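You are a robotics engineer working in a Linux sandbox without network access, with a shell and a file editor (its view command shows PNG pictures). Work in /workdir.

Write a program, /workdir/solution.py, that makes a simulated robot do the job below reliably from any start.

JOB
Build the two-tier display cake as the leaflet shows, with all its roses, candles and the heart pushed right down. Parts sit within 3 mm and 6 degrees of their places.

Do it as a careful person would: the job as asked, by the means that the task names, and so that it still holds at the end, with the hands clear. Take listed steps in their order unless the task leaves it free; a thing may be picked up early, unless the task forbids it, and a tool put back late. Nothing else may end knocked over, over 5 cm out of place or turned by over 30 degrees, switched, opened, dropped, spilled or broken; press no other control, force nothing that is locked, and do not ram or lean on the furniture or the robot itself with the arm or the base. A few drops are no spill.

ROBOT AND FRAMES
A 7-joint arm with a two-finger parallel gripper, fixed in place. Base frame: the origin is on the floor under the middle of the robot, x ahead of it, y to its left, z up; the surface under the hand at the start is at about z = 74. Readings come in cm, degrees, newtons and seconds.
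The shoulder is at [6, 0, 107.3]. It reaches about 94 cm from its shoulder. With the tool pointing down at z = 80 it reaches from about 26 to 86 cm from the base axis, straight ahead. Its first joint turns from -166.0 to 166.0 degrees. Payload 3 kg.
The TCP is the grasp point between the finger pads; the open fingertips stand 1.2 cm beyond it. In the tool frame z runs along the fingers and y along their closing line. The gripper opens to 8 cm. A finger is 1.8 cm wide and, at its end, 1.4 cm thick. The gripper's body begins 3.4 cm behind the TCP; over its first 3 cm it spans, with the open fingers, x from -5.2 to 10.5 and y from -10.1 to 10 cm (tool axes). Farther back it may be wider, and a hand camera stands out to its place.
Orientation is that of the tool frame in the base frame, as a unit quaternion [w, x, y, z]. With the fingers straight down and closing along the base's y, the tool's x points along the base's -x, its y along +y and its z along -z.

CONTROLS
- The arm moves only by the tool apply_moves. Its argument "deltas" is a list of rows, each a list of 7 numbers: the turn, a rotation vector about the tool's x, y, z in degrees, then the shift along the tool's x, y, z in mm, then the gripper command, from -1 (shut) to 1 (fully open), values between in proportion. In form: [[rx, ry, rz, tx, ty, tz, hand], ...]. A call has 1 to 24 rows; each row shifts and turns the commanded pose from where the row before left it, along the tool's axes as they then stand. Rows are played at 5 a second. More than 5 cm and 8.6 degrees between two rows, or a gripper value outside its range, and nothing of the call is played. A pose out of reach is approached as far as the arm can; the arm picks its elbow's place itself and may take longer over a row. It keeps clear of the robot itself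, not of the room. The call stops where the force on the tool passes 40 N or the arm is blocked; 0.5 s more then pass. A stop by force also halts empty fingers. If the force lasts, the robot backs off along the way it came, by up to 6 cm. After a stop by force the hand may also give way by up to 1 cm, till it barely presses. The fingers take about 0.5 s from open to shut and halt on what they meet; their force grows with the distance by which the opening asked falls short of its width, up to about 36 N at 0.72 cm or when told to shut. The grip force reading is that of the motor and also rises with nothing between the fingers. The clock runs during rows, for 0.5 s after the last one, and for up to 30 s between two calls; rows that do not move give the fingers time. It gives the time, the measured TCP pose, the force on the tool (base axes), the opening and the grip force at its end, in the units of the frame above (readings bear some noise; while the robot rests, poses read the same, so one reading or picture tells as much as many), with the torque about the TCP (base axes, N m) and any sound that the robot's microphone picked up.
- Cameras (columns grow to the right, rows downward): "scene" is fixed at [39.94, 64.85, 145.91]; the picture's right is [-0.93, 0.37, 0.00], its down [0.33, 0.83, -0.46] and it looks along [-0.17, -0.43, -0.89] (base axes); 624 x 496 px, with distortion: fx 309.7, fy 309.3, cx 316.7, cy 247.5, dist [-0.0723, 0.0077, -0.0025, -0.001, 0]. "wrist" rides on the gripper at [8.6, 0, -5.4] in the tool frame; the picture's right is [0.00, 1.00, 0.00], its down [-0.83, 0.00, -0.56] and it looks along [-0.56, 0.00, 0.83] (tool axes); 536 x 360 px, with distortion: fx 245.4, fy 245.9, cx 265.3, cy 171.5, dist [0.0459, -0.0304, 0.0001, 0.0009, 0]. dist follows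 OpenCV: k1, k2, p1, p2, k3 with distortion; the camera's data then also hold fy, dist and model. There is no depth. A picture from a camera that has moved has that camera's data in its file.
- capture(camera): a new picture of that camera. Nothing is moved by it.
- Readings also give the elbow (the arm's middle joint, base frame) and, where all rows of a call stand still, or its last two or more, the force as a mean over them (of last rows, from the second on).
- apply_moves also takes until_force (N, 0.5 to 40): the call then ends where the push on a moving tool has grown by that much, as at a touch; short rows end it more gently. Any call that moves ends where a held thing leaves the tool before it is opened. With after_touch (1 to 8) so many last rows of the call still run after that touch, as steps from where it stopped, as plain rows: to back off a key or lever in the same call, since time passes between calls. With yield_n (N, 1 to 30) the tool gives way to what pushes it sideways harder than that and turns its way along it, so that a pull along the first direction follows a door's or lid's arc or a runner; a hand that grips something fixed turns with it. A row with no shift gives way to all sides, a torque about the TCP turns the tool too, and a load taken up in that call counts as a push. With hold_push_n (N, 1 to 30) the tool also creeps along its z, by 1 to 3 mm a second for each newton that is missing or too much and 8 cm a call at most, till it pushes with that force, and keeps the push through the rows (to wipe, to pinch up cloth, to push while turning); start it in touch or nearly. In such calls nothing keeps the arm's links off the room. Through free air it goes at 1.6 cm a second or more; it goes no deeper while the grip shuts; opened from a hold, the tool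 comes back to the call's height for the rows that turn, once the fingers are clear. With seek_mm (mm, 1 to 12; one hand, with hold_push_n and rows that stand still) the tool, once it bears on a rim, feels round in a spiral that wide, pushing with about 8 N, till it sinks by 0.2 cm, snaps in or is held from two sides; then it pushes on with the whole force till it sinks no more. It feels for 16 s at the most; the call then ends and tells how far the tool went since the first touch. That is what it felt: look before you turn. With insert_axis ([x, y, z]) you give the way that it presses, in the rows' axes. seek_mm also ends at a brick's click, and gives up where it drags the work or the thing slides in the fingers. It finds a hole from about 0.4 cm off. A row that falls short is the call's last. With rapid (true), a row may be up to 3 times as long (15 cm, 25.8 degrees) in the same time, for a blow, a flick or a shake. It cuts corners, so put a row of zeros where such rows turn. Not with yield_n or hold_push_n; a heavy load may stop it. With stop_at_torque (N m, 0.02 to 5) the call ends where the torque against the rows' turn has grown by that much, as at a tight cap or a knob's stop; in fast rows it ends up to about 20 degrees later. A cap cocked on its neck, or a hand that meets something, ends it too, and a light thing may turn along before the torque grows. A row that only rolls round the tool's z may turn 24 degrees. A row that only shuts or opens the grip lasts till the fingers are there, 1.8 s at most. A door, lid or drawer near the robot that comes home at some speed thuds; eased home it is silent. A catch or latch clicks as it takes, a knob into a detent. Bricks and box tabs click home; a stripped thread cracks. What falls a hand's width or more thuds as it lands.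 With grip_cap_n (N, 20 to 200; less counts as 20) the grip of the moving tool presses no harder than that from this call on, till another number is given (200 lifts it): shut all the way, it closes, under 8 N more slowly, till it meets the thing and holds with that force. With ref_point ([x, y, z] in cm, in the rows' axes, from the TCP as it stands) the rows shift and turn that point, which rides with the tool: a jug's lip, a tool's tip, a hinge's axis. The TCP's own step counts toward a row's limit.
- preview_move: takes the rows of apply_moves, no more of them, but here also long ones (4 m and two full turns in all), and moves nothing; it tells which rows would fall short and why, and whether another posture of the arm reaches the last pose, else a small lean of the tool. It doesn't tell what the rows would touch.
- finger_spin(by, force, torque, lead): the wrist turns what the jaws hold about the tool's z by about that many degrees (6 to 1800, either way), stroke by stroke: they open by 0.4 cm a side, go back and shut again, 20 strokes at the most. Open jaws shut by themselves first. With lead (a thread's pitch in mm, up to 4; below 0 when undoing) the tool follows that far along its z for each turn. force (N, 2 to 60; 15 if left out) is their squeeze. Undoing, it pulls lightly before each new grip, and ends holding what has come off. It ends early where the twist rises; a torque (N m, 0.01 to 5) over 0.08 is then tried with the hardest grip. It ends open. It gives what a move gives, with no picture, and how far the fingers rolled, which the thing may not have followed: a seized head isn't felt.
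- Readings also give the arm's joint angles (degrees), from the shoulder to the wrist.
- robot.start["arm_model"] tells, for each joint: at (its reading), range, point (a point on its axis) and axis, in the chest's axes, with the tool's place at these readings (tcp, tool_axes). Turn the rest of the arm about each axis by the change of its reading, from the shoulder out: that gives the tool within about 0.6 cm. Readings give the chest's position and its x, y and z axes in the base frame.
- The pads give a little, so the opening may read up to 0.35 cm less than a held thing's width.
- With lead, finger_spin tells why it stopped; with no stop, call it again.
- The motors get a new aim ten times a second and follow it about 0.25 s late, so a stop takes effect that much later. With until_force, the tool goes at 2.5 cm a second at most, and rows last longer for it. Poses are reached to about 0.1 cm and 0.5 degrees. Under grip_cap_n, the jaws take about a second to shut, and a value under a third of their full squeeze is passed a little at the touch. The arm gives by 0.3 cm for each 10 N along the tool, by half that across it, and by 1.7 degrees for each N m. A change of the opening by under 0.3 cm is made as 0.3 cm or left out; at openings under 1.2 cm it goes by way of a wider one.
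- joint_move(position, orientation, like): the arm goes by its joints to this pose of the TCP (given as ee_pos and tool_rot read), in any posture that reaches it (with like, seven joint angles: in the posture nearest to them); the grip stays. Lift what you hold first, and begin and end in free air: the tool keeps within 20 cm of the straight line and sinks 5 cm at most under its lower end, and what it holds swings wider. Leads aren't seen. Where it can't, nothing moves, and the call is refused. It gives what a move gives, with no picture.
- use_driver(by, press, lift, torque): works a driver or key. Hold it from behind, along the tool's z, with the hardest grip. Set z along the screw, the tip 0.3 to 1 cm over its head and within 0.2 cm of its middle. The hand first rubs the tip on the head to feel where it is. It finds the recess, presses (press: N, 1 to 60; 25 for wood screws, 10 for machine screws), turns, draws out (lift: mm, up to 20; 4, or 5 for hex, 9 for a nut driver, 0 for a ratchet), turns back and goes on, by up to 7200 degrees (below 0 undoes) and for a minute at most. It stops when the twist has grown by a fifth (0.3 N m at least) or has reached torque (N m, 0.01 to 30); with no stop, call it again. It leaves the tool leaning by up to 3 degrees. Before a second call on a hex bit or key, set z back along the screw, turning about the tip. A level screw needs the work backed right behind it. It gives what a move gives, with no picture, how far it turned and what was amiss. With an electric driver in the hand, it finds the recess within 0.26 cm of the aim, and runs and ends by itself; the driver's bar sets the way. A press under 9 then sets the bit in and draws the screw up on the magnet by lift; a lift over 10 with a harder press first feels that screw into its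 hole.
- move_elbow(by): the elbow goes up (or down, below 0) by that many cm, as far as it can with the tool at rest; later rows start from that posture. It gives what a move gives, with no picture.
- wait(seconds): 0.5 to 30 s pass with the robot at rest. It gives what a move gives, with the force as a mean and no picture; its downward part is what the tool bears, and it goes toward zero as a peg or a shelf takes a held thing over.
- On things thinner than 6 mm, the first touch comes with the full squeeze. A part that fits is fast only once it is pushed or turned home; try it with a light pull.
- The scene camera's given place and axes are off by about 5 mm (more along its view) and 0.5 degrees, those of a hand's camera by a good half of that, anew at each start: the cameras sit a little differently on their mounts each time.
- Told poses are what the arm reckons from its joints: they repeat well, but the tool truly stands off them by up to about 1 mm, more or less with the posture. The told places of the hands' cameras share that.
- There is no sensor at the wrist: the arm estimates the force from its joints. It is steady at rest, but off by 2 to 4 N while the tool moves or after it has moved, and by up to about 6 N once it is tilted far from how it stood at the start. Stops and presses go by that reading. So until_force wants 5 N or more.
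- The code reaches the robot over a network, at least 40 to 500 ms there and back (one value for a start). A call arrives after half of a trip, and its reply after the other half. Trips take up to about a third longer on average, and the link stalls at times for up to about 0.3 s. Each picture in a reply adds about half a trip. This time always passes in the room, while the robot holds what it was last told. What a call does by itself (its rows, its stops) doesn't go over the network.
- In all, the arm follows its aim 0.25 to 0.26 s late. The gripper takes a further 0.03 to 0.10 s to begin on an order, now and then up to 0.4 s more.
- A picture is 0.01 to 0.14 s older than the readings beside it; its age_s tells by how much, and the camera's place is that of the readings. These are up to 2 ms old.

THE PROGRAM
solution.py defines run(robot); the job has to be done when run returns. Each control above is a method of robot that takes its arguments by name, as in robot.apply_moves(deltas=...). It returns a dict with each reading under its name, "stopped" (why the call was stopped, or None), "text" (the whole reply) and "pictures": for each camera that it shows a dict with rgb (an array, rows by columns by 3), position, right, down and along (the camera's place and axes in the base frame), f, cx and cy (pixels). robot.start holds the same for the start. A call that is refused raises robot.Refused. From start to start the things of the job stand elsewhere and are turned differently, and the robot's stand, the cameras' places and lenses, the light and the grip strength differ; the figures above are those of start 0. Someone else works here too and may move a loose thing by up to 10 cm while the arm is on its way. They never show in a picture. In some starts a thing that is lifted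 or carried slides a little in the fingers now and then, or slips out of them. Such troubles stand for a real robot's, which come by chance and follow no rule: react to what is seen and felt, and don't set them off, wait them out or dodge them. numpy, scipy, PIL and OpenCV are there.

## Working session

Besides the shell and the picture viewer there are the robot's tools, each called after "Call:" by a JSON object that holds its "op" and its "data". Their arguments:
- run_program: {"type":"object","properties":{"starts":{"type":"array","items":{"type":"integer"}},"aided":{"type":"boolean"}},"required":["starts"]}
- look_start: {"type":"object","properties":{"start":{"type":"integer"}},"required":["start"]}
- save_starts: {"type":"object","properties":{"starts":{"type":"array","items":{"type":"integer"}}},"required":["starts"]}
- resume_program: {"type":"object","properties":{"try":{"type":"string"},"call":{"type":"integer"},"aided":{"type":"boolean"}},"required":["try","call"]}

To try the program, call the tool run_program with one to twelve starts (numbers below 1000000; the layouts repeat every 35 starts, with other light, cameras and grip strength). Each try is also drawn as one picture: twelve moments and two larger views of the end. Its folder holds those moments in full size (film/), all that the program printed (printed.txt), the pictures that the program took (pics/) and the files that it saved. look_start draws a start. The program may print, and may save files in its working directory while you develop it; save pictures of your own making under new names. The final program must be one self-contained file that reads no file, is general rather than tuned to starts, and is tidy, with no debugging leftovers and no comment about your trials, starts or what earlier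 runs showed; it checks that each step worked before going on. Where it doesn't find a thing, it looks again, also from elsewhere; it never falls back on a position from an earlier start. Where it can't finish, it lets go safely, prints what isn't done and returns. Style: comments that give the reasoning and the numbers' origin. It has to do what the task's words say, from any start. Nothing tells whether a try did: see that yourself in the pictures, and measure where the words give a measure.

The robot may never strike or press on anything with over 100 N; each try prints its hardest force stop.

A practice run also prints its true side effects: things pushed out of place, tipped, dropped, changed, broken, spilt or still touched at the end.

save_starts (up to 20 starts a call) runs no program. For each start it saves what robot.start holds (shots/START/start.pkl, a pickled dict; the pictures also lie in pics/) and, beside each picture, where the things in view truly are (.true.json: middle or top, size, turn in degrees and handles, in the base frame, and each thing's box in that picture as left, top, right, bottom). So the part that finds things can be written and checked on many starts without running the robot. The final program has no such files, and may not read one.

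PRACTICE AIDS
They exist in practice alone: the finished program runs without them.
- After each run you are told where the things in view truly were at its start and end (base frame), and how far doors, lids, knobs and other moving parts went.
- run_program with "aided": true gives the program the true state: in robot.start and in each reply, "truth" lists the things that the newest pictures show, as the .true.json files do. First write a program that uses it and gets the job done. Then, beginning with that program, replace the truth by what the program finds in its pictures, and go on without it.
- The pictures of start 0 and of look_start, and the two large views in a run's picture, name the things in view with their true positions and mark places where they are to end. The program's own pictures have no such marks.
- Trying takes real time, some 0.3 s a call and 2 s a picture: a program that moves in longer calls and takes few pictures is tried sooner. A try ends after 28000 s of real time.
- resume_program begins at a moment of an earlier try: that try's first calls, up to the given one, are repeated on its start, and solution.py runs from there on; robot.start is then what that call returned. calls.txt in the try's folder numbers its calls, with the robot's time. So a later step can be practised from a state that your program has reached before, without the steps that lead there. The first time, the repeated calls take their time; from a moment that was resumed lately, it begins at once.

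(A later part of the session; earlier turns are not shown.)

```bash
cd /workdir && grep -n "^def \|^class \|    def " solution.py
```

```text
38:def unit(v):
43:def level(v):
48:def apart(a, b):
53:def at_height(p, z):
57:def heading(degrees):
62:def azimuth(v):
66:def wrap(degrees, period=360.0):
70:def turn(axis, degrees):
74:def turn_vector(R):
78:def turn_by(vector):
82:def angle_of(R):
86:def angle_between(a, b):
90:def swing(a, b):
98:def frame(z, x=None):
119:def about_z(a):
128:def about_y(a):
137:def chain(joints):
152:def forward(joints):
156:def follow(joints, p, R):
170:def postures(p, R):
206:def strain(q):
213:def best_posture(p, R):
222:def box_skin(xs, ys, zs, step):
231:def hand_body():
244:def finger():
259:def finger_points(opening):
264:def arm_balls(joints):
274:class Can:
277:    def __init__(self, a, b, radius):
282:    def distance(self, points):
291:class Box:
292:    def __init__(self, centre, axes, size):
296:    def distance(self, points):
301:def gap(points, solids, enough=3.0):
313:def arm_gap(joints, solids):
323:class Setback(Exception):
327:class Arm:
330:    def __init__(self, robot):
335:    def note(self, reply):
343:    def play(self, rows, **options):
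353:    def must(self, arrived):
357:    def glide(self, p, R=None, pace=3.0, turn_pace=6.0, ease=True, **options):
378:    def shift(self, by, **options):
381:    def settle(self, p, R):
388:    def feel(self, by, force=5.0, pace=0.1):
402:    def swing_to(self, posture):
410:    def set_opening(self, opening):
414:    def squeeze(self, newtons=200):
423:def ramp(values, zero, one):
427:def colour_classes(rgb):
451:class View:
457:    def __init__(self, picture, mount=np.zeros(6), gains=1.0):
471:    def classes(self):
474:    def remount(self, mount):
478:    def in_frame_of(self, thing):
484:    def project(self, points):
496:    def rays(self, pixels):
501:    def on_level(self, pixels, z):
505:    def read(self, image, pixels):
514:    def shadow(self, bodies, margin):
524:    def hide_fingers(self, p, R, opening):
531:    def shows(self, pixels):
538:class Sheet:
541:    def __init__(self, centre, half, step, axes=np.eye(3)):
548:    def draw(self, view, image):
552:    def point(self, row, column):
557:def disc_kernel(radius):
563:def peaks(score, spacing, least, most):
589:def spot_cake(view):
616:def dark_spot(view, light, mouth, bore, reach=0.45):
639:def spot_points(view, mouths):
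649:def lock_holes(view, light, centre, yaw, holes, bores, reach, turns):
666:def sight_holes(view, centre, yaw, holes, bores, reach=1.0, turns=range(-8, 9, 2)):
676:def hole_misses(view, holes, pixels, centre, yaw):
680:def calibrate(views, centre, yaw):
688:    def misses(x):
705:class Turned:
708:    def __init__(self, colour, *profile):
715:    def solid(self, p, R):
719:class Angular:
722:    def __init__(self, colour, corners):
725:    def solid(self, p, R):
730:def brick(colour, length, width, height):
735:def heart_half(side):
770:class Thing:
773:    def __init__(self, kind, p, R=np.eye(3)):
777:    def point(self, local):
780:    def moved(self, shift, R=np.eye(3), about=np.zeros(3)):
783:    def seen_from(self, p, R):
788:    def axis(self):
792:    def yaw(self):
796:    def bodies(self):
800:    def corners(self):
804:    def middle(self):
809:    def solids(self):
827:def outline(thing, view, screens):
862:def edges(thing, view, places, normals, numbers, span):
888:class Fit:
897:    def __init__(self, thing, views, slack, screens=(), spans=NEAR, axes=np.eye(3),
913:    def posed(self, change):
917:    def measure(self, span):
931:    def improve(self, span):
958:def resting(kind, tilt, height):
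975:def footprint(thing):
985:    def sample(mask):
995:def blend(sheet, views, covered, colours):
1011:def match(sheet, maps, seen, cells, inside, outside, yaws):
1016:        def mean(points, colour):
1031:def search(kind, views, others, centre, half, surface=TABLE, least=0.2):
1071:class Scene:
1074:    def __init__(self):
1079:    def cake(self):
1082:    def things(self, but=()):
1085:    def solids(self, but=()):
1088:    def mounted(self, kind):
1091:    def lying_about(self, kind):
1094:    def nearest(self, like):
1099:    def replace(self, old, new):
1104:    def move_stack(self, shift, degrees=0.0, about=np.zeros(3), first=0):
1110:class Pilot:
1113:    def __init__(self, arm, scene):
1117:    def room(self, p, R, opening, work=(), laden=True, enough=3.0):
1134:    def in_the_open(self, p, R, margin=2.5):
1139:    def slide(self, posture, poses):
1149:    def exits(self, p, R, posture):
1168:    def swing_is_free(self, start, end):
1179:    def line_is_free(self, p, R, posture):
1194:    def route(self, p, R, posture):
1212:    def leaves_leeway(self, start, goal):
1230:    def swing(self, goal, depth=0):
1242:    def swing_over(self, p, R, posture):
1258:    def travel(self, p, R, posture):
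1266:    def viewpoint(self, target, distance, slants, avoid, wide):
1296:    def choose(self, candidates, opening, work, rise, stroke=None):
1347:def convincing(fit, enough=0.87):
1352:def upright(thing):
1356:def overlap(thing, others, pieces=None):
1358:    def within(a, b):
1364:def hole_marks(thing, view, turns=range(-16, 17, 2)):
1371:def find_leaflet(views, cake):
1392:def wall(cake, side, distance):
1397:def find_walls(views, cake):
1414:class Eyes:
1417:    def __init__(self, arm, pilot, scene):
1425:    def look(self, past_load=False):
1434:    def look_at(self, target, distance, slants=(0, 15, 30), avoid=(), wide=None):
1442:    def overview(self, places, distance=44):
1456:    def set_cake(self, centre, yaw):
1462:    def fixed_view(self):
1465:    def find_cake(self, views):
1483:    def get_bearings(self):
1518:    def missing(self, kind):
1523:    def credible(self, fit):
1528:    def adopt(self, fits, pieces=None):
1536:    def find(self, kind, views, known):
1551:    def find_standing(self, views):
1562:    def survey(self):
1586:    def hunt(self, kind, place, guesses=()):
1611:    def find_again(self, part, guesses=()):
1619:    def seek(self, kind):
1634:    def refit(self, thing, views, slack, but=None):
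1639:    def confirm(self, thing, views, by_holes=True):
1657:    def by_holes(self, thing, view):
1669:        def misses(x):
1675:    def inspect(self, part):
1689:    def check_neighbours(self, part, view):
1707:    def track_cake(self, views, trust=0.0):
1726:    def landmarks(self, view, turns):
1754:    def locate_stack(self):
1784:    def turn_stack(self, view):
1838:def pose_for(goal, held):
1844:def spiked_grips(part, height, lean, side):
1864:def level_grips(point, across, opening, floor, reach, cost):
1879:def odd_grips(part):
1907:def slanted(out, axis, side, slope, lean):
1914:def rim_grips(plate):
1924:def ring_grips(plate):
1933:def tier_grips(tier):
1955:def pushes(part, solids):
1981:def overreach(point):
1986:def at_most(length, vector):
1990:def centred(held):
1999:def slipped(part, view, axes, pad):
2020:    def worth(fit):
2039:class Job:
2040:    def __init__(self, robot):
2055:    def lacking(self, kind):
2060:    def borrowed(self, kind):
2065:    def foreseen(self, kind):
2077:    def seat(self, kind):
2101:    def pull(self, seat):
2111:    def placing(self, held, but=None):
2129:    def picking(self, part, grips, opening):
2140:    def plan(self, part):
2160:    def plan_move(self, part, limit=np.inf):
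2170:    def shove(self, part, station):
2178:    def approach(self, station):
2182:    def holding(self):
2185:    def fetch(self, kind):
2213:    def pick(self, part, station, widest):
2254:    def check_grip(self, view, sunk=None):
2286:    def shut_in(self, part):
2294:    def clear_behind(self):
2314:    def borrowing(self, candles, lean=0, side=1):
2323:    def borrow(self, candle, station, part):
2328:    def make_room(self, part, radius):
2344:    def lift_tier(self, part):
2356:    def take_rake(self, part):
2371:    def rake(self, part):
2410:    def plan_push(self, part):
2418:        def ways_on(state, effort, first):
2448:    def frees(self, push):
2455:    def raking(self, push):
2471:    def let_go(self, part):
2481:    def resting_places(self, kind):
2501:    def laying(self, rest):
2520:    def set_down(self):
2544:    def lower(self, seat, offset):
2562:    def place(self):
2623:    def take_hold(self, part, grips, opening):
2635:    def square_heart(self):
2658:    def centre_tier(self):
2675:    def sits(self, seat):
2705:    def press(self, seat, high):
2722:    def recover(self, trouble):
2738:    def retrieve(self):
2749:    def true_up(self, kind):
2756:    def build(self):
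2783:    def finish(self):
2797:def run(robot):
```

Call:
{"op": "run_program", "data": {"starts": [323,324,325,326,327,328,329,330,331,332,333,334]}}

```text
start 323: the program ran to its end; ended at 1071 s after 626 calls; force stops 0; side effects: none; picture: runs/082_start323/film.png
truly, at the start (base frame, cm): cake pillar middle [37.3, 57.9, 75.1], turned 44.0 degrees; sugar rose middle [68.1, 33.7, 76.7], turned -52.0 degrees; cake pillar middle [37.8, 32.8, 75.1], turned -16.0 degrees; sugar rose middle [71.2, 29.6, 76.7], turned -52.0 degrees; cake pillar middle [12.2, 61.0, 75.1], turned 163.0 degrees; sugar rose middle [74.4, 25.4, 76.7], turned -52.0 degrees; cake pillar middle [19.2, 53.6, 75.1], turned 12.0 degrees; sugar rose middle [72.2, 36.9, 76.7], turned -52.0 degrees; separator plate middle [31.4, 75.4, 77.6], turned -33.0 degrees; top tier middle [47.0, 66.5, 76.7], turned -45.0 degrees; heart topper middle [49.6, 23.2, 74.6], turned -100.0 degrees; cake candle middle [75.4, 32.7, 78.9], turned -52.0 degrees; cake candle middle [78.5, 28.6, 78.9], turned -52.0 degrees; cake candle middle [76.3, 40.0, 78.9], turned -52.0 degrees; cake candle middle [79.5, 35.9, 78.9], turned -52.0 degrees
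truly, at the end (base frame, cm): cake pillar middle [44.5, 46.4, 83.9], turned 62.0 degrees; sugar rose middle [56.2, 40.9, 81.9], turned -178.0 degrees; cake pillar middle [50.7, 40.2, 83.9], turned -163.0 degrees; sugar rose middle [45.2, 51.9, 81.9], turned -116.0 degrees; sugar rose middle [45.1, 40.9, 81.9], turned 172.0 degrees; separator plate middle [50.6, 46.5, 87.8], turned 135.0 degrees; top tier middle [50.6, 46.4, 90.3], turned 135.0 degrees; heart topper middle [50.6, 46.3, 95.5], turned 135.0 degrees; cake candle middle [50.6, 49.7, 95.0], turned -48.0 degrees; cake candle middle [54.0, 46.4, 95.0], turned -28.0 degrees; cake candle middle [47.2, 46.4, 95.0], turned -57.0 degrees; cake candle middle [50.6, 42.9, 95.0], turned -16.0 degrees; display cake middle [50.6, 46.4, 78.1], turned -45.0 degrees; pillar block middle [26.9, 57.3, 75.5], turned -45.0 degrees
The cake is built.

start 324: the program ran to its end; ended at 1123 s after 621 calls; force stops 0; side effects: none; picture: runs/082_start324/film.png
truly, at the start (base frame, cm): cake pillar middle [39.8, 23.7, 75.1], turned -170.0 degrees; sugar rose middle [48.2, -24.4, 76.7], turned -98.0 degrees; cake pillar middle [31.7, 4.9, 75.1], turned -113.0 degrees; sugar rose middle [47.5, -29.6, 76.7], turned -98.0 degrees; cake pillar middle [41.7, 9.2, 75.1], turned 125.0 degrees; sugar rose middle [46.8, -34.7, 76.7], turned -98.0 degrees; cake pillar middle [78.1, 25.9, 75.1], turned 174.0 degrees; sugar rose middle [53.4, -25.1, 76.7], turned -98.0 degrees; separator plate middle [63.0, 29.7, 77.6], turned -80.0 degrees; top tier middle [69.7, 14.4, 76.7], turned -91.0 degrees; heart topper middle [71.2, -22.2, 74.6], turned 166.0 degrees; cake candle middle [52.7, -30.3, 78.9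], turned -98.0 degrees; cake candle middle [52.0, -35.4, 78.9], turned -98.0 degrees; cake candle middle [58.5, -25.8, 78.9], turned -98.0 degrees; cake candle middle [57.8, -31.0, 78.9], turned -98.0 degrees; display cake middle [58.6, -3.0, 78.1], turned -90.0 degrees
truly, at the end (base frame, cm): cake pillar middle [63.0, -7.4, 83.9], turned -139.0 degrees; sugar rose middle [66.4, -3.0, 81.9], turned -128.0 degrees; sugar rose middle [58.6, 4.8, 81.9], turned -38.0 degrees; cake pillar middle [54.2, -7.4, 83.9], turned 163.0 degrees; sugar rose middle [50.8, -3.0, 81.9], turned 13.0 degrees; cake pillar middle [54.2, 1.4, 83.9], turned 79.0 degrees; sugar rose middle [58.6, -10.8, 81.9], turned 123.0 degrees; separator plate middle [58.6, -3.0, 87.8], turned 179.0 degrees; top tier middle [58.6, -3.0, 90.3], turned -180.0 degrees; heart topper middle [58.7, -3.0, 95.5], turned -87.0 degrees; cake candle middle [61.1, -0.6, 95.0], turned 25.0 degrees; cake candle middle [56.3, -5.4, 95.0], turned -166.0 degrees; cake candle middle [56.2, -0.6, 95.0], turned -98.0 degrees; cake candle middle [61.0, -5.4, 95.0], turned -137.0 degrees; display cake middle [58.6, -3.0, 78.1], turned -90.0 degrees; pillar block middle [49.6, 21.5, 75.5], turned -90.0 degrees
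Trying again: the heart is not where it was.
The cake is built.

start 325: the program ran to its end; ended at 1094 s after 588 calls; force stops 0; side effects: none; picture: runs/082_start325/film.png
truly, at the start (base frame, cm): cake pillar middle [44.3, -5.6, 75.1], turned -120.0 degrees; sugar rose middle [69.5, -33.0, 76.7], turned -120.0 degrees; cake pillar middle [43.4, 11.4, 75.1], turned -180.0 degrees; sugar rose middle [66.9, -37.5, 76.7], turned -120.0 degrees; cake pillar middle [35.4, 14.5, 75.1], turned 117.0 degrees; sugar rose middle [64.4, -42.0, 76.7], turned -120.0 degrees; cake pillar middle [61.3, 4.7, 75.1], turned -18.0 degrees; sugar rose middle [74.0, -35.5, 76.7], turned -120.0 degrees; separator plate middle [68.6, 19.5, 77.6], turned -70.0 degrees; top tier middle [75.3, 3.8, 76.7], turned -90.0 degrees; heart topper middle [42.9, -25.3, 74.6], turned -56.0 degrees; cake candle middle [71.5, -40.0, 78.9], turned -120.0 degrees; cake candle middle [68.9, -44.6, 78.9], turned -120.0 degrees; cake candle middle [78.6, -38.1, 78.9], turned -120.0 degrees; cake candle middle [76.0, -42.6, 78.9], turned -120.0 degrees; pillar block middle [54.6, 11.5, 75.5], turned -90.0 degrees
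truly, at the end (base frame, cm): cake pillar middle [59.2, -17.4, 83.9], turned 179.0 degrees; sugar rose middle [63.6, -20.8, 81.9], turned 32.0 degrees; cake pillar middle [68.0, -17.4, 83.9], turned -161.0 degrees; cake pillar middle [59.2, -8.6, 83.9], turned 31.0 degrees; sugar rose middle [55.8, -13.0, 81.9], turned 121.0 degrees; separator plate middle [63.6, -13.0, 87.8], turned -180.0 degrees; top tier middle [63.5, -13.0, 90.3], turned -90.0 degrees; heart topper middle [63.5, -13.0, 95.5], turned 91.0 degrees; cake candle middle [65.9, -10.6, 95.0], turned -169.0 degrees; cake candle middle [65.9, -15.4, 95.0], turned -29.0 degrees; cake candle middle [61.2, -15.4, 95.0], turned -68.0 degrees; cake candle middle [61.1, -10.6, 95.0], turned -119.0 degrees; display cake middle [63.6, -13.0, 78.1], turned -90.0 degrees; pillar block middle [54.6, 11.5, 75.5], turned -90.0 degrees
Trying again: the arm was stopped: stopped in row 6: the held thing left the tool; the commanded pose is now the measured one.
The cake is built.

start 326: the program ran to its end; ended at 964 s after 532 calls; force stops 0; side effects: none; picture: runs/082_start326/film.png
truly, at the start (base frame, cm): cake pillar middle [45.4, 24.9, 75.1], turned 93.0 degrees; sugar rose middle [65.2, -12.3, 76.7], turned -102.0 degrees; cake pillar middle [46.1, 40.0, 75.1], turned 64.0 degrees; sugar rose middle [64.1, -17.4, 76.7], turned -102.0 degrees; cake pillar middle [40.6, 1.3, 75.1], turned 127.0 degrees; sugar rose middle [63.0, -22.5, 76.7], turned -102.0 degrees; cake pillar middle [44.3, 12.9, 75.1], turned -98.0 degrees; sugar rose middle [70.2, -13.4, 76.7], turned -102.0 degrees; separator plate middle [68.8, 42.9, 77.6], turned -48.0 degrees; top tier middle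 [72.5, 24.8, 76.7], turned -101.0 degrees; heart topper middle [38.5, -5.3, 74.6], turned -89.0 degrees; cake candle middle [69.2, -18.4, 78.9], turned -102.0 degrees; cake candle middle [68.1, -23.5, 78.9], turned -102.0 degrees; cake candle middle [75.3, -14.4, 78.9], turned -102.0 degrees; cake candle middle [74.3, -19.5, 78.9], turned -102.0 degrees; display cake middle [63.6, 7.0, 78.1], turned -90.0 degrees
truly, at the end (base frame, cm): cake pillar middle [59.3, 2.7, 83.9], turned 151.0 degrees; cake pillar middle [59.2, 11.4, 83.9], turned 73.0 degrees; sugar rose middle [63.5, 14.9, 81.9], turned 88.0 degrees; sugar rose middle [55.8, 7.0, 81.9], turned 89.0 degrees; cake pillar middle [68.0, 11.4, 83.9], turned 41.0 degrees; sugar rose middle [63.6, -0.8, 81.9], turned 139.0 degrees; separator plate middle [63.7, 7.0, 87.8], turned -180.0 degrees; top tier middle [63.6, 7.1, 90.3], turned -179.0 degrees; heart topper middle [67.3, -48.5, 76.6], turned -75.0 degrees; cake candle middle [69.2, -18.4, 78.9], turned -102.0 degrees; cake candle middle [68.1, -23.5, 78.9], turned -102.0 degrees; cake candle middle [75.3, -14.4, 78.9], turned -102.0 degrees; cake candle middle [74.3, -19.5, 78.9], turned -101.0 degrees; display cake middle [63.6, 7.0, 78.1], turned -90.0 degrees; pillar block middle [54.6, 31.5, 75.5], turned -90.0 degrees
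Trying again: the arm was stopped: the held thing left the tool; the commanded pose is now the measured one.
Trying again: the heart is not where it was.
Trying again: the heart is not where it was.
Trying again: the heart is not where it was.
Trying again: the heart is not where it was.
Trying again: the heart is not where it was.
Trying again: the heart is not where it was.
Trying again: the heart is not where it was.
Trying again: the heart is not where it was.
Trying again: the heart is not where it was.
Trying again: the heart is not where it was.
Trying again: the heart is not where it was.
Trying again: the heart is not where it was.
Trying again: the heart is not where it was.
Not in place: 1 of 1 heart, 4 of 4 candle.

start 327: the program ran to its end; ended at 1132 s after 680 calls; force stops 0; side effects: none; picture: runs/082_start327/film.png
truly, at the start (base frame, cm): cake pillar middle [26.9, 46.6, 75.1], turned -154.0 degrees; sugar rose middle [59.4, 18.1, 76.7], turned -33.0 degrees; cake pillar middle [34.8, 38.8, 75.1], turned 160.0 degrees; sugar rose middle [63.7, 15.2, 76.7], turned -33.0 degrees; cake pillar middle [43.1, 55.9, 75.1], turned 61.0 degrees; sugar rose middle [68.1, 12.4, 76.7], turned -33.0 degrees; cake pillar middle [13.5, 48.1, 75.1], turned 23.0 degrees; sugar rose middle [62.2, 22.4, 76.7], turned -33.0 degrees; separator plate middle [42.4, 74.8, 77.6], turned -38.0 degrees; top tier middle [50.6, 63.0, 76.7], turned -45.0 degrees; heart topper middle [87.8, 28.0, 74.6], turned -110.0 degrees; cake candle middle [66.6, 19.6, 78.9], turned -33.0 degrees; cake candle middle [70.9, 16.8, 78.9], turned -33.0 degrees; cake candle middle [65.0, 26.8, 78.9], turned -33.0 degrees; cake candle middle [69.4, 24.0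, 78.9], turned -33.0 degrees; pillar block middle [30.5, 53.8, 75.5], turned -45.0 degrees
truly, at the end (base frame, cm): cake pillar middle [54.2, 49.0, 83.9], turned 4.0 degrees; sugar rose middle [59.7, 48.3, 81.9], turned 151.0 degrees; cake pillar middle [54.1, 36.6, 83.9], turned -119.0 degrees; sugar rose middle [59.7, 37.3, 81.9], turned -9.0 degrees; cake pillar middle [48.0, 42.9, 83.9], turned 113.0 degrees; sugar rose middle [48.7, 48.4, 81.9], turned -168.0 degrees; sugar rose middle [48.6, 37.3, 81.9], turned -8.0 degrees; separator plate middle [54.1, 42.7, 87.8], turned -45.0 degrees; top tier middle [54.1, 42.8, 90.3], turned 134.0 degrees; heart topper middle [54.1, 42.7, 95.5], turned 135.0 degrees; cake candle middle [50.7, 42.9, 95.0], turned -168.0 degrees; cake candle middle [54.2, 46.1, 95.0], turned 70.0 degrees; cake candle middle [57.5, 42.7, 95.0], turned 41.0 degrees; cake candle middle [54.1, 39.4, 95.0], turned 31.0 degrees; display cake middle [54.2, 42.9, 78.1], turned -45.0 degrees; pillar block middle [30.5, 53.8, 75.5], turned -45.0 degrees
The cake is built.

start 328: the program ran to its end; ended at 1154 s after 674 calls; force stops 0; side effects: none; picture: runs/082_start328/film.png
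truly, at the start (base frame, cm): cake pillar middle [41.6, 5.7, 75.1], turned -170.0 degrees; sugar rose middle [51.0, -30.8, 76.7], turned -81.0 degrees; cake pillar middle [41.0, 17.6, 75.1], turned -11.0 degrees; sugar rose middle [51.8, -35.9, 76.7], turned -81.0 degrees; cake pillar middle [64.7, 5.0, 75.1], turned -176.0 degrees; sugar rose middle [68.2, -48.0, 76.1], turned -177.0 degrees; cake pillar middle [44.2, -17.5, 75.1], turned -65.0 degrees; sugar rose middle [56.1, -29.9, 76.7], turned -81.0 degrees; separator plate middle [68.9, 19.4, 77.6], turned -80.0 degrees; top tier middle [75.3, 3.8, 76.7], turned -90.0 degrees; heart topper middle [76.7, -40.9, 74.6], turned -91.0 degrees; cake candle middle [56.9, -35.1, 78.9], turned -81.0 degrees; cake candle middle [57.7, -40.2, 78.9], turned -81.0 degrees; cake candle middle [61.2, -29.1, 78.9], turned -81.0 degrees; cake candle middle [62.1, -34.2, 78.9], turned -81.0 degrees
truly, at the end (base frame, cm): cake pillar middle [59.2, -17.4, 83.9], turned 162.0 degrees; sugar rose middle [63.6, -20.9, 81.9], turned 109.0 degrees; cake pillar middle [59.2, -8.6, 83.9], turned -12.0 degrees; sugar rose middle [55.8, -13.0, 81.9], turned -148.0 degrees; cake pillar middle [68.0, -17.4, 83.9], turned -148.0 degrees; sugar rose middle [63.7, -5.2, 81.9], turned 90.0 degrees; separator plate middle [63.6, -13.1, 87.8], turned 180.0 degrees; top tier middle [63.7, -13.1, 90.3], turned 180.0 degrees; heart topper middle [63.7, -13.1, 95.5], turned 89.0 degrees; cake candle middle [66.1, -10.7, 95.0], turned -22.0 degrees; cake candle middle [61.3, -15.5, 95.0], turned -92.0 degrees; cake candle middle [66.1, -15.4, 95.0], turned -20.0 degrees; cake candle middle [61.3, -10.6, 95.0], turned 100.0 degrees; display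 cake middle [63.6, -13.0, 78.1], turned -90.0 degrees; decoration block middle [56.9, -35.1, 75.5], turned -81.0 degrees; pillar block middle [54.6, 11.5, 75.5], turned -90.0 degrees
Trying again: the rose has been moved.
The cake is built.

start 329: the program ran to its end; ended at 1110 s after 637 calls; force stops 0; side effects: none; picture: runs/082_start329/film.png
truly, at the start (base frame, cm): cake pillar middle [38.4, 58.8, 75.1], turned 73.0 degrees; sugar rose middle [55.0, 17.2, 76.7], turned -10.0 degrees; cake pillar middle [18.2, 44.2, 75.1], turned 51.0 degrees; sugar rose middle [60.1, 16.4, 76.7], turned -10.0 degrees; cake pillar middle [17.2, 54.2, 75.1], turned -143.0 degrees; sugar rose middle [65.2, 15.5, 76.7], turned -10.0 degrees; cake pillar middle [30.6, 39.0, 75.1], turned -34.0 degrees; sugar rose middle [55.8, 22.4, 76.7], turned -10.0 degrees; separator plate middle [36.8, 79.6, 77.6], turned -56.0 degrees; top tier middle [47.0, 66.5, 76.7], turned -45.0 degrees; heart topper middle [78.9, 30.3, 74.6], turned 2.0 degrees; cake candle middle [61.0, 21.5, 78.9], turned -10.0 degrees; cake candle middle [66.1, 20.6, 78.9], turned -10.0 degrees; cake candle middle [56.7, 27.5, 78.9], turned -10.0 degrees; cake candle middle [61.9, 26.6, 78.9], turned -10.0 degrees; decoration block middle [61.0, 21.5, 75.5], turned -10.0 degrees
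truly, at the end (base frame, cm): cake pillar middle [44.4, 46.3, 83.9], turned 114.0 degrees; sugar rose middle [45.1, 51.8, 81.9], turned -173.0 degrees; cake pillar middle [50.5, 40.0, 83.9], turned -173.0 degrees; sugar rose middle [45.0, 40.8, 81.9], turned -137.0 degrees; cake pillar middle [50.6, 52.5, 83.9], turned 55.0 degrees; sugar rose middle [56.0, 40.7, 81.9], turned 177.0 degrees; separator plate middle [50.5, 46.2, 87.8], turned -46.0 degrees; top tier middle [50.5, 46.3, 90.3], turned 135.0 degrees; heart topper middle [50.5, 46.3, 95.5], turned 135.0 degrees; cake candle middle [50.5, 42.9, 95.0], turned 24.0 degrees; cake candle middle [47.1, 46.3, 95.0], turned -5.0 degrees; cake candle middle [53.9, 46.4, 95.0], turned 14.0 degrees; cake candle middle [50.5, 49.7, 95.0], turned 64.0 degrees; display cake middle [50.6, 46.3, 78.1], turned -45.0 degrees; pillar block middle [26.9, 57.3, 75.5], turned -45.0 degrees; decoration block middle [61.0, 21.5, 75.5], turned -10.0 degrees
Trying again: the fingers missed the heart.
The cake is built.

start 330: the program ran to its end; ended at 1407 s after 763 calls; force stops 0; side effects: none; picture: runs/082_start330/film.png
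truly, at the start (base frame, cm): cake pillar middle [5.9, 71.1, 75.1], turned -21.0 degrees; sugar rose middle [49.0, 26.5, 76.7], turned -31.0 degrees; cake pillar middle [8.2, 49.0, 75.1], turned 113.0 degrees; sugar rose middle [53.5, 23.8, 76.7], turned -31.0 degrees; cake pillar middle [16.5, 56.6, 75.1], turned 91.0 degrees; sugar rose middle [58.0, 21.1, 76.7], turned -31.0 degrees; cake pillar middle [55.6, 63.8, 75.1], turned 56.0 degrees; sugar rose middle [51.7, 30.9, 76.7], turned -31.0 degrees; separator plate middle [21.8, 81.8, 77.6], turned -42.0 degrees; top tier middle [39.3, 75.7, 76.7], turned -33.0 degrees; heart topper middle [65.8, 50.4, 74.6], turned -178.0 degrees; cake candle middle [56.2, 28.2, 78.9], turned -31.0 degrees; cake candle middle [60.6, 25.5, 78.9], turned -31.0 degrees; cake candle middle [54.4, 35.4, 78.9], turned -31.0 degrees; cake candle middle [58.9, 32.7, 78.9], turned -31.0 degrees; pillar block middle [19.9, 64.4, 75.5], turned -45.0 degrees
truly, at the end (base frame, cm): sugar rose middle [49.0, 59.0, 81.9], turned 92.0 degrees; sugar rose middle [49.1, 48.0, 81.9], turned 174.0 degrees; cake pillar middle [43.6, 47.3, 83.9], turned -160.0 degrees; sugar rose middle [38.1, 48.0, 81.9], turned 164.0 degrees; cake pillar middle [37.4, 53.5, 83.9], turned -26.0 degrees; sugar rose middle [38.0, 59.0, 81.9], turned -175.0 degrees; separator plate middle [43.6, 53.5, 87.8], turned 136.0 degrees; top tier middle [43.5, 53.6, 90.3], turned 135.0 degrees; heart topper middle [43.5, 53.5, 95.5], turned 137.0 degrees; cake candle middle [43.5, 56.9, 95.0], turned -126.0 degrees; cake candle middle [46.8, 53.6, 95.0], turned 83.0 degrees; cake candle middle [40.1, 53.5, 95.0], turned -165.0 degrees; cake candle middle [43.4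, 50.2, 95.0], turned -155.0 degrees; display cake middle [43.6, 53.5, 78.1], turned -45.0 degrees; pillar block middle [19.9, 64.4, 75.5], turned -45.0 degrees
Trying again: the arm can't swing there.
The cake is built.

start 331: the program ran to its end; ended at 1881 s after 839 calls; force stops 0; side effects: none; picture: runs/082_start331/film.png
truly, at the start (base frame, cm): cake pillar middle [3.1, 64.4, 75.1], turned -3.0 degrees; sugar rose middle [49.7, 25.7, 76.7], turned -14.0 degrees; cake pillar middle [26.9, 73.5, 75.1], turned -6.0 degrees; sugar rose middle [54.7, 24.5, 76.7], turned -14.0 degrees; cake pillar middle [50.4, 68.2, 75.1], turned 156.0 degrees; sugar rose middle [59.8, 23.2, 76.7], turned -14.0 degrees; cake pillar middle [10.3, 60.9, 75.1], turned -34.0 degrees; sugar rose middle [51.0, 30.8, 76.7], turned -14.0 degrees; separator plate middle [24.0, 84.6, 77.6], turned -22.0 degrees; top tier middle [38.1, 72.9, 76.7], turned -46.0 degrees; heart topper middle [64.4, 47.8, 74.6], turned -83.0 degrees; cake candle middle [56.0, 29.5, 78.9], turned -14.0 degrees; cake candle middle [61.0, 28.3, 78.9], turned -14.0 degrees; cake candle middle [52.2, 35.8, 78.9], turned -14.0 degrees; cake candle middle [57.3, 34.6, 78.9], turned -14.0 degrees; decoration block middle [56.0, 29.5, 75.5], turned -14.0 degrees
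truly, at the end (base frame, cm): cake pillar middle [37.3, 53.5, 83.9], turned 40.0 degrees; sugar rose middle [38.1, 59.0, 81.9], turned -150.0 degrees; cake pillar middle [43.6, 47.3, 83.9], turned 7.0 degrees; sugar rose middle [49.1, 48.0, 81.9], turned -159.0 degrees; sugar rose middle [38.1, 48.0, 81.9], turned -178.0 degrees; separator plate middle [43.6, 53.6, 87.8], turned -135.0 degrees; top tier middle [43.5, 53.4, 90.3], turned 135.0 degrees; heart topper middle [43.5, 53.4, 95.5], turned 135.0 degrees; cake candle middle [43.5, 50.0, 95.0], turned 12.0 degrees; cake candle middle [40.2, 53.5, 95.0], turned 2.0 degrees; cake candle middle [43.5, 56.8, 95.0], turned 9.0 degrees; cake candle middle [47.0, 53.4, 95.0], turned 4.0 degrees; display cake middle [43.6, 53.5, 78.1], turned -45.0 degrees; pillar block middle [19.9, 64.4, 75.5], turned -45.0 degrees
Trying again: the pillar is not where it was.
The cake is built.

start 332: the program ran to its end; ended at 1116 s after 636 calls; force stops 0; side effects: none; picture: runs/082_start332/film.png
truly, at the start (base frame, cm): cake pillar middle [39.9, 61.0, 75.1], turned 66.0 degrees; sugar rose middle [57.9, 22.3, 76.7], turned -30.0 degrees; cake pillar middle [23.8, 34.7, 75.1], turned -69.0 degrees; sugar rose middle [62.4, 19.7, 76.7], turned -30.0 degrees; cake pillar middle [32.1, 39.6, 75.1], turned 24.0 degrees; sugar rose middle [66.9, 17.0, 76.7], turned -30.0 degrees; cake pillar middle [36.3, 60.2, 75.1], turned -122.0 degrees; sugar rose middle [60.5, 26.8, 76.7], turned -30.0 degrees; separator plate middle [35.7, 78.3, 77.6], turned -42.0 degrees; top tier middle [46.5, 67.2, 76.7], turned -44.0 degrees; heart topper middle [71.1, 38.6, 74.6], turned -127.0 degrees; cake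 candle middle [65.0, 24.2, 78.9], turned -30.0 degrees; cake candle middle [69.5, 21.5, 78.9], turned -30.0 degrees; cake candle middle [63.2, 31.3, 78.9], turned -30.0 degrees; cake candle middle [67.7, 28.6, 78.9], turned -30.0 degrees; display cake middle [50.6, 46.4, 78.1], turned -45.0 degrees
truly, at the end (base frame, cm): cake pillar middle [44.5, 46.4, 83.9], turned 30.0 degrees; sugar rose middle [56.2, 51.9, 81.9], turned 15.0 degrees; sugar rose middle [45.2, 52.0, 81.9], turned -164.0 degrees; cake pillar middle [50.7, 52.6, 83.9], turned 75.0 degrees; sugar rose middle [45.2, 40.9, 81.9], turned 155.0 degrees; cake pillar middle [50.7, 40.2, 83.9], turned -76.0 degrees; sugar rose middle [56.2, 40.8, 81.9], turned -5.0 degrees; separator plate middle [50.7, 46.4, 87.8], turned -45.0 degrees; top tier middle [50.6, 46.4, 90.3], turned 134.0 degrees; heart topper middle [50.6, 46.3, 95.5], turned 135.0 degrees; cake candle middle [50.6, 43.0, 95.0], turned 55.0 degrees; cake candle middle [50.6, 49.7, 95.0], turned -5.0 degrees; cake candle middle [54.0, 46.3, 95.0], turned -7.0 degrees; cake candle middle [47.2, 46.4, 95.0], turned -36.0 degrees; display cake middle [50.6, 46.4, 78.1], turned -45.0 degrees; pillar block middle [27.7, 56.7, 75.5], turned -49.0 degrees
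The cake is built.

start 333: the program ran to its end; ended at 1349 s after 743 calls; force stops 0; side effects: none; picture: runs/082_start333/film.png
truly, at the start (base frame, cm): cake pillar middle [63.4, 16.2, 75.1], turned -85.0 degrees; sugar rose middle [56.2, -21.2, 76.7], turned -84.0 degrees; cake pillar middle [47.2, -7.8, 75.1], turned -156.0 degrees; sugar rose middle [56.8, -26.4, 76.7], turned -84.0 degrees; cake pillar middle [40.2, 4.5, 75.1], turned -71.0 degrees; sugar rose middle [57.4, -31.5, 76.7], turned -84.0 degrees; cake pillar middle [86.4, 23.4, 75.1], turned -101.0 degrees; sugar rose middle [61.4, -20.6, 76.7], turned -84.0 degrees; separator plate middle [69.7, 33.1, 77.6], turned -86.0 degrees; top tier middle [75.3, 13.8, 76.7], turned -90.0 degrees; heart topper middle [65.1, -41.5, 74.6], turned 55.0 degrees; cake candle middle [62.0, -25.8, 78.9], turned -84.0 degrees; cake candle middle [62.6, -30.9, 78.9], turned -84.0 degrees; cake candle middle [66.6, -20.0, 78.9], turned -84.0 degrees; cake candle middle [67.2, -25.2, 78.9], turned -84.0 degrees; pillar block middle [54.6, 21.5, 75.5], turned -90.0 degrees
truly, at the end (base frame, cm): cake pillar middle [59.2, -7.4, 83.9], turned -154.0 degrees; cake pillar middle [68.0, -7.4, 83.9], turned -161.0 degrees; sugar rose middle [63.6, -10.9, 81.9], turned -84.0 degrees; cake pillar middle [59.2, 1.3, 83.9], turned -107.0 degrees; sugar rose middle [55.8, -3.0, 81.9], turned -123.0 degrees; separator plate middle [63.6, -3.0, 87.8], turned -180.0 degrees; top tier middle [63.7, -2.9, 90.3], turned 179.0 degrees; heart topper middle [63.7, -3.0, 95.5], turned 89.0 degrees; cake candle middle [61.3, -0.5, 95.0], turned 77.0 degrees; cake candle middle [66.1, -5.4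, 95.0], turned -54.0 degrees; cake candle middle [66.1, -0.6, 95.0], turned -144.0 degrees; cake candle middle [61.3, -5.3, 95.0], turned -175.0 degrees; display cake middle [63.6, -3.0, 78.1], turned -90.0 degrees; pillar block middle [54.6, 21.5, 75.5], turned -90.0 degrees; decoration block middle [61.9, -25.7, 75.5], turned -84.0 degrees
Trying again: the arm was stopped: the held thing left the tool; the commanded pose is now the measured one.
Trying again: the arm was stopped: stopped in row 6: the held thing left the tool; the commanded pose is now the measured one.
The cake is built.

start 334: the program ran to its end; ended at 1066 s after 549 calls; force stops 0; side effects: none; picture: runs/082_start334/film.png
truly, at the start (base frame, cm): cake pillar middle [53.0, 33.0, 75.1], turned 0.0 degrees; sugar rose middle [50.0, -24.5, 76.7], turned -109.0 degrees; cake pillar middle [45.2, 6.1, 75.1], turned -54.0 degrees; sugar rose middle [48.3, -29.4, 76.7], turned -109.0 degrees; cake pillar middle [43.3, -5.4, 75.1], turned 152.0 degrees; sugar rose middle [46.6, -34.3, 76.7], turned -109.0 degrees; cake pillar middle [44.1, 20.7, 75.1], turned -153.0 degrees; sugar rose middle [54.9, -26.3, 76.7], turned -109.0 degrees; separator plate middle [68.7, 25.6, 77.6], turned -75.0 degrees; top tier middle [74.6, 9.6, 76.7], turned -91.0 degrees; heart topper middle [44.6, -15.0, 74.6], turned -61.0 degrees; cake candle middle [53.2, -31.2, 78.9], turned -109.0 degrees; cake candle middle [51.5, -36.1, 78.9], turned -109.0 degrees; cake candle middle [59.8, -28.0, 78.9], turned -109.0 degrees; cake candle middle [58.1, -32.9, 78.9], turned -109.0 degrees; display cake middle [63.6, -8.0, 78.1], turned -90.0 degrees
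truly, at the end (base frame, cm): cake pillar middle [59.2, -12.4, 83.9], turned 5.0 degrees; cake pillar middle [59.3, -3.6, 83.9], turned 44.0 degrees; sugar rose middle [63.6, -15.9, 81.9], turned -159.0 degrees; cake pillar middle [68.0, -12.4, 83.9], turned -139.0 degrees; sugar rose middle [55.8, -8.0, 81.9], turned 131.0 degrees; separator plate middle [63.6, -8.0, 87.8], turned 179.0 degrees; top tier middle [63.5, -8.0, 90.3], turned -180.0 degrees; heart topper middle [63.5, -8.1, 95.5], turned 90.0 degrees; cake candle middle [61.2, -10.5, 95.0], turned -20.0 degrees; cake candle middle [65.9, -10.4, 95.0], turned 51.0 degrees; cake candle middle [65.9, -5.6, 95.0], turned -28.0 degrees; cake candle middle [61.1, -5.6, 95.0], turned -89.0 degrees; display cake middle [63.6, -8.0, 78.1], turned -90.0 degrees; pillar block middle [54.6, 16.5, 75.5], turned -90.0 degrees; decoration block middle [53.2, -31.2, 75.5], turned -109.0 degrees
The cake is built.
```

```bash
cd /workdir && sed -n 400,540p runs/082_start326/calls.txt | tr '\n' ';' | cut -c1-4000; ls runs/082_start326/pics | tail -80 | tr '\n' ' '
```

```text
400 716.8 s joint_move;401 717.0 s capture;402 718.3 s apply_moves;403 720.5 s joint_move;404 723.0 s joint_move;405 723.2 s capture;406 725.8 s joint_move;407 725.9 s capture;408 729.6 s apply_moves;409 733.2 s apply_moves;410 733.3 s capture;411 738.1 s joint_move;412 739.9 s joint_move;413 740.0 s capture;414 741.2 s apply_moves;415 743.5 s joint_move;416 745.3 s joint_move;417 745.5 s capture;418 748.1 s joint_move;419 748.3 s capture;420 752.0 s apply_moves;421 755.4 s apply_moves;422 755.5 s capture;423 759.6 s joint_move;424 761.4 s joint_move;425 761.7 s capture;426 762.8 s apply_moves;427 765.7 s joint_move;428 767.5 s joint_move;429 767.6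 s capture;430 770.0 s joint_move;431 770.1 s capture;432 773.8 s apply_moves;433 778.0 s apply_moves;434 778.1 s capture;435 781.4 s joint_move;436 783.2 s joint_move;437 783.3 s capture;438 784.7 s apply_moves;439 787.0 s joint_move;440 788.8 s joint_move;441 789.0 s capture;442 792.2 s joint_move;443 792.3 s capture;444 796.7 s apply_moves;445 800.1 s apply_moves;446 800.3 s capture;447 804.6 s joint_move;448 804.8 s capture;449 806.1 s apply_moves;450 808.5 s joint_move;451 810.3 s joint_move;452 810.5 s capture;453 813.7 s joint_move;454 813.8 s capture;455 818.2 s apply_moves;456 821.6 s apply_moves;457 821.8 s capture;458 825.1 s joint_move;459 826.9 s joint_move;460 827.0 s capture;461 828.3 s apply_moves;462 830.7 s joint_move;463 832.5 s joint_move;464 832.6 s capture;465 835.8 s joint_move;466 835.9 s capture;467 840.3 s apply_moves;468 843.8 s apply_moves;469 843.9 s capture;470 848.1 s joint_move;471 850.0 s joint_move;472 850.1 s capture;473 851.2 s apply_moves;474 854.2 s joint_move;475 856.1 s joint_move;476 856.2 s capture;477 858.8 s joint_move;478 858.9 s capture;479 863.4 s apply_moves;480 866.9 s apply_moves;481 867.0 s capture;482 871.4 s joint_move;483 873.2 s joint_move;484 873.3 s capture;485 874.6 s apply_moves;486 877.1 s joint_move;487 879.0 s joint_move;488 879.1 s capture;489 881.7 s joint_move;490 881.9 s capture;491 885.7 s apply_moves;492 889.1 s apply_moves;493 889.3 s capture;494 893.6 s joint_move;495 895.5 s joint_move;496 895.6 s capture;497 896.7 s apply_moves;498 899.3 s joint_move;499 901.1 s joint_move;500 901.2 s capture;501 904.4 s joint_move;502 904.6 s capture;503 909.0 s apply_moves;504 912.4 s apply_moves;505 912.5 s capture;506 916.1 s joint_move;507 917.9 s joint_move;508 918.0 s capture;509 919.2 s apply_moves;510 922.2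 s joint_move;511 923.9 s joint_move;512 924.0 s capture;513 926.6 s joint_move;514 926.7 s capture;515 931.1 s apply_moves;516 934.6 s apply_moves;517 934.7 s capture;518 938.3 s joint_move;519 940.1 s joint_move;520 940.3 s capture;521 941.6 s apply_moves;522 944.6 s joint_move;523 947.1 s joint_move;524 947.3 s capture;525 949.7 s joint_move;526 949.8 s capture;527 953.5 s apply_moves;528 956.9 s apply_moves;529 957.0 s capture;530 961.3 s joint_move;531 964.2 s joint_move;532 964.4 s capture;
464_wrist.json 464_wrist.png 466_wrist.json 466_wrist.png 470_wrist.json 470_wrist.png 473_wrist.json 473_wrist.png 477_wrist.json 477_wrist.png 479_wrist.json 479_wrist.png 482_wrist.json 482_wrist.png 485_wrist.json 485_wrist.png 489_wrist.json 489_wrist.png 491_wrist.json 491_wrist.png 495_wrist.json 495_wrist.png 497_wrist.json 497_wrist.png 501_wrist.json 501_wrist.png 503_wrist.json 503_wrist.png 506_wrist.json 506_wrist.png 509_wrist.json 509_wrist.png 513_wrist.json 513_wrist.png 515_wrist.json 515_wrist.png 519_wrist.json 519_wrist.png 522_wrist.json 522_wrist.png 526_wrist.json 526_wrist.png 528_wrist.json 528_wrist.png 531_wrist.json 531_wrist.png 534_wrist.json 534_wrist.png 538_wrist.json 538_wrist.png 540_wrist.json 540_wrist.png 544_wrist.json 544_wrist.png 547_wrist.json 547_wrist.png 551_wrist.json 551_wrist.png 553_wrist.json 553_wrist.png 556_wrist.json 556_wrist.png 559_wrist.json 559_wrist.png 563_wrist.json 563_wrist.png 565_wrist.json 565_wrist.png 569_wrist.json 569_wrist.png 572_wrist.json 572_wrist.png 576_wrist.json 576_wrist.png 578_wrist.json 578_wrist.png 581_wrist.json 581_wrist.png 584_wrist.json 584_wrist.png 
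```

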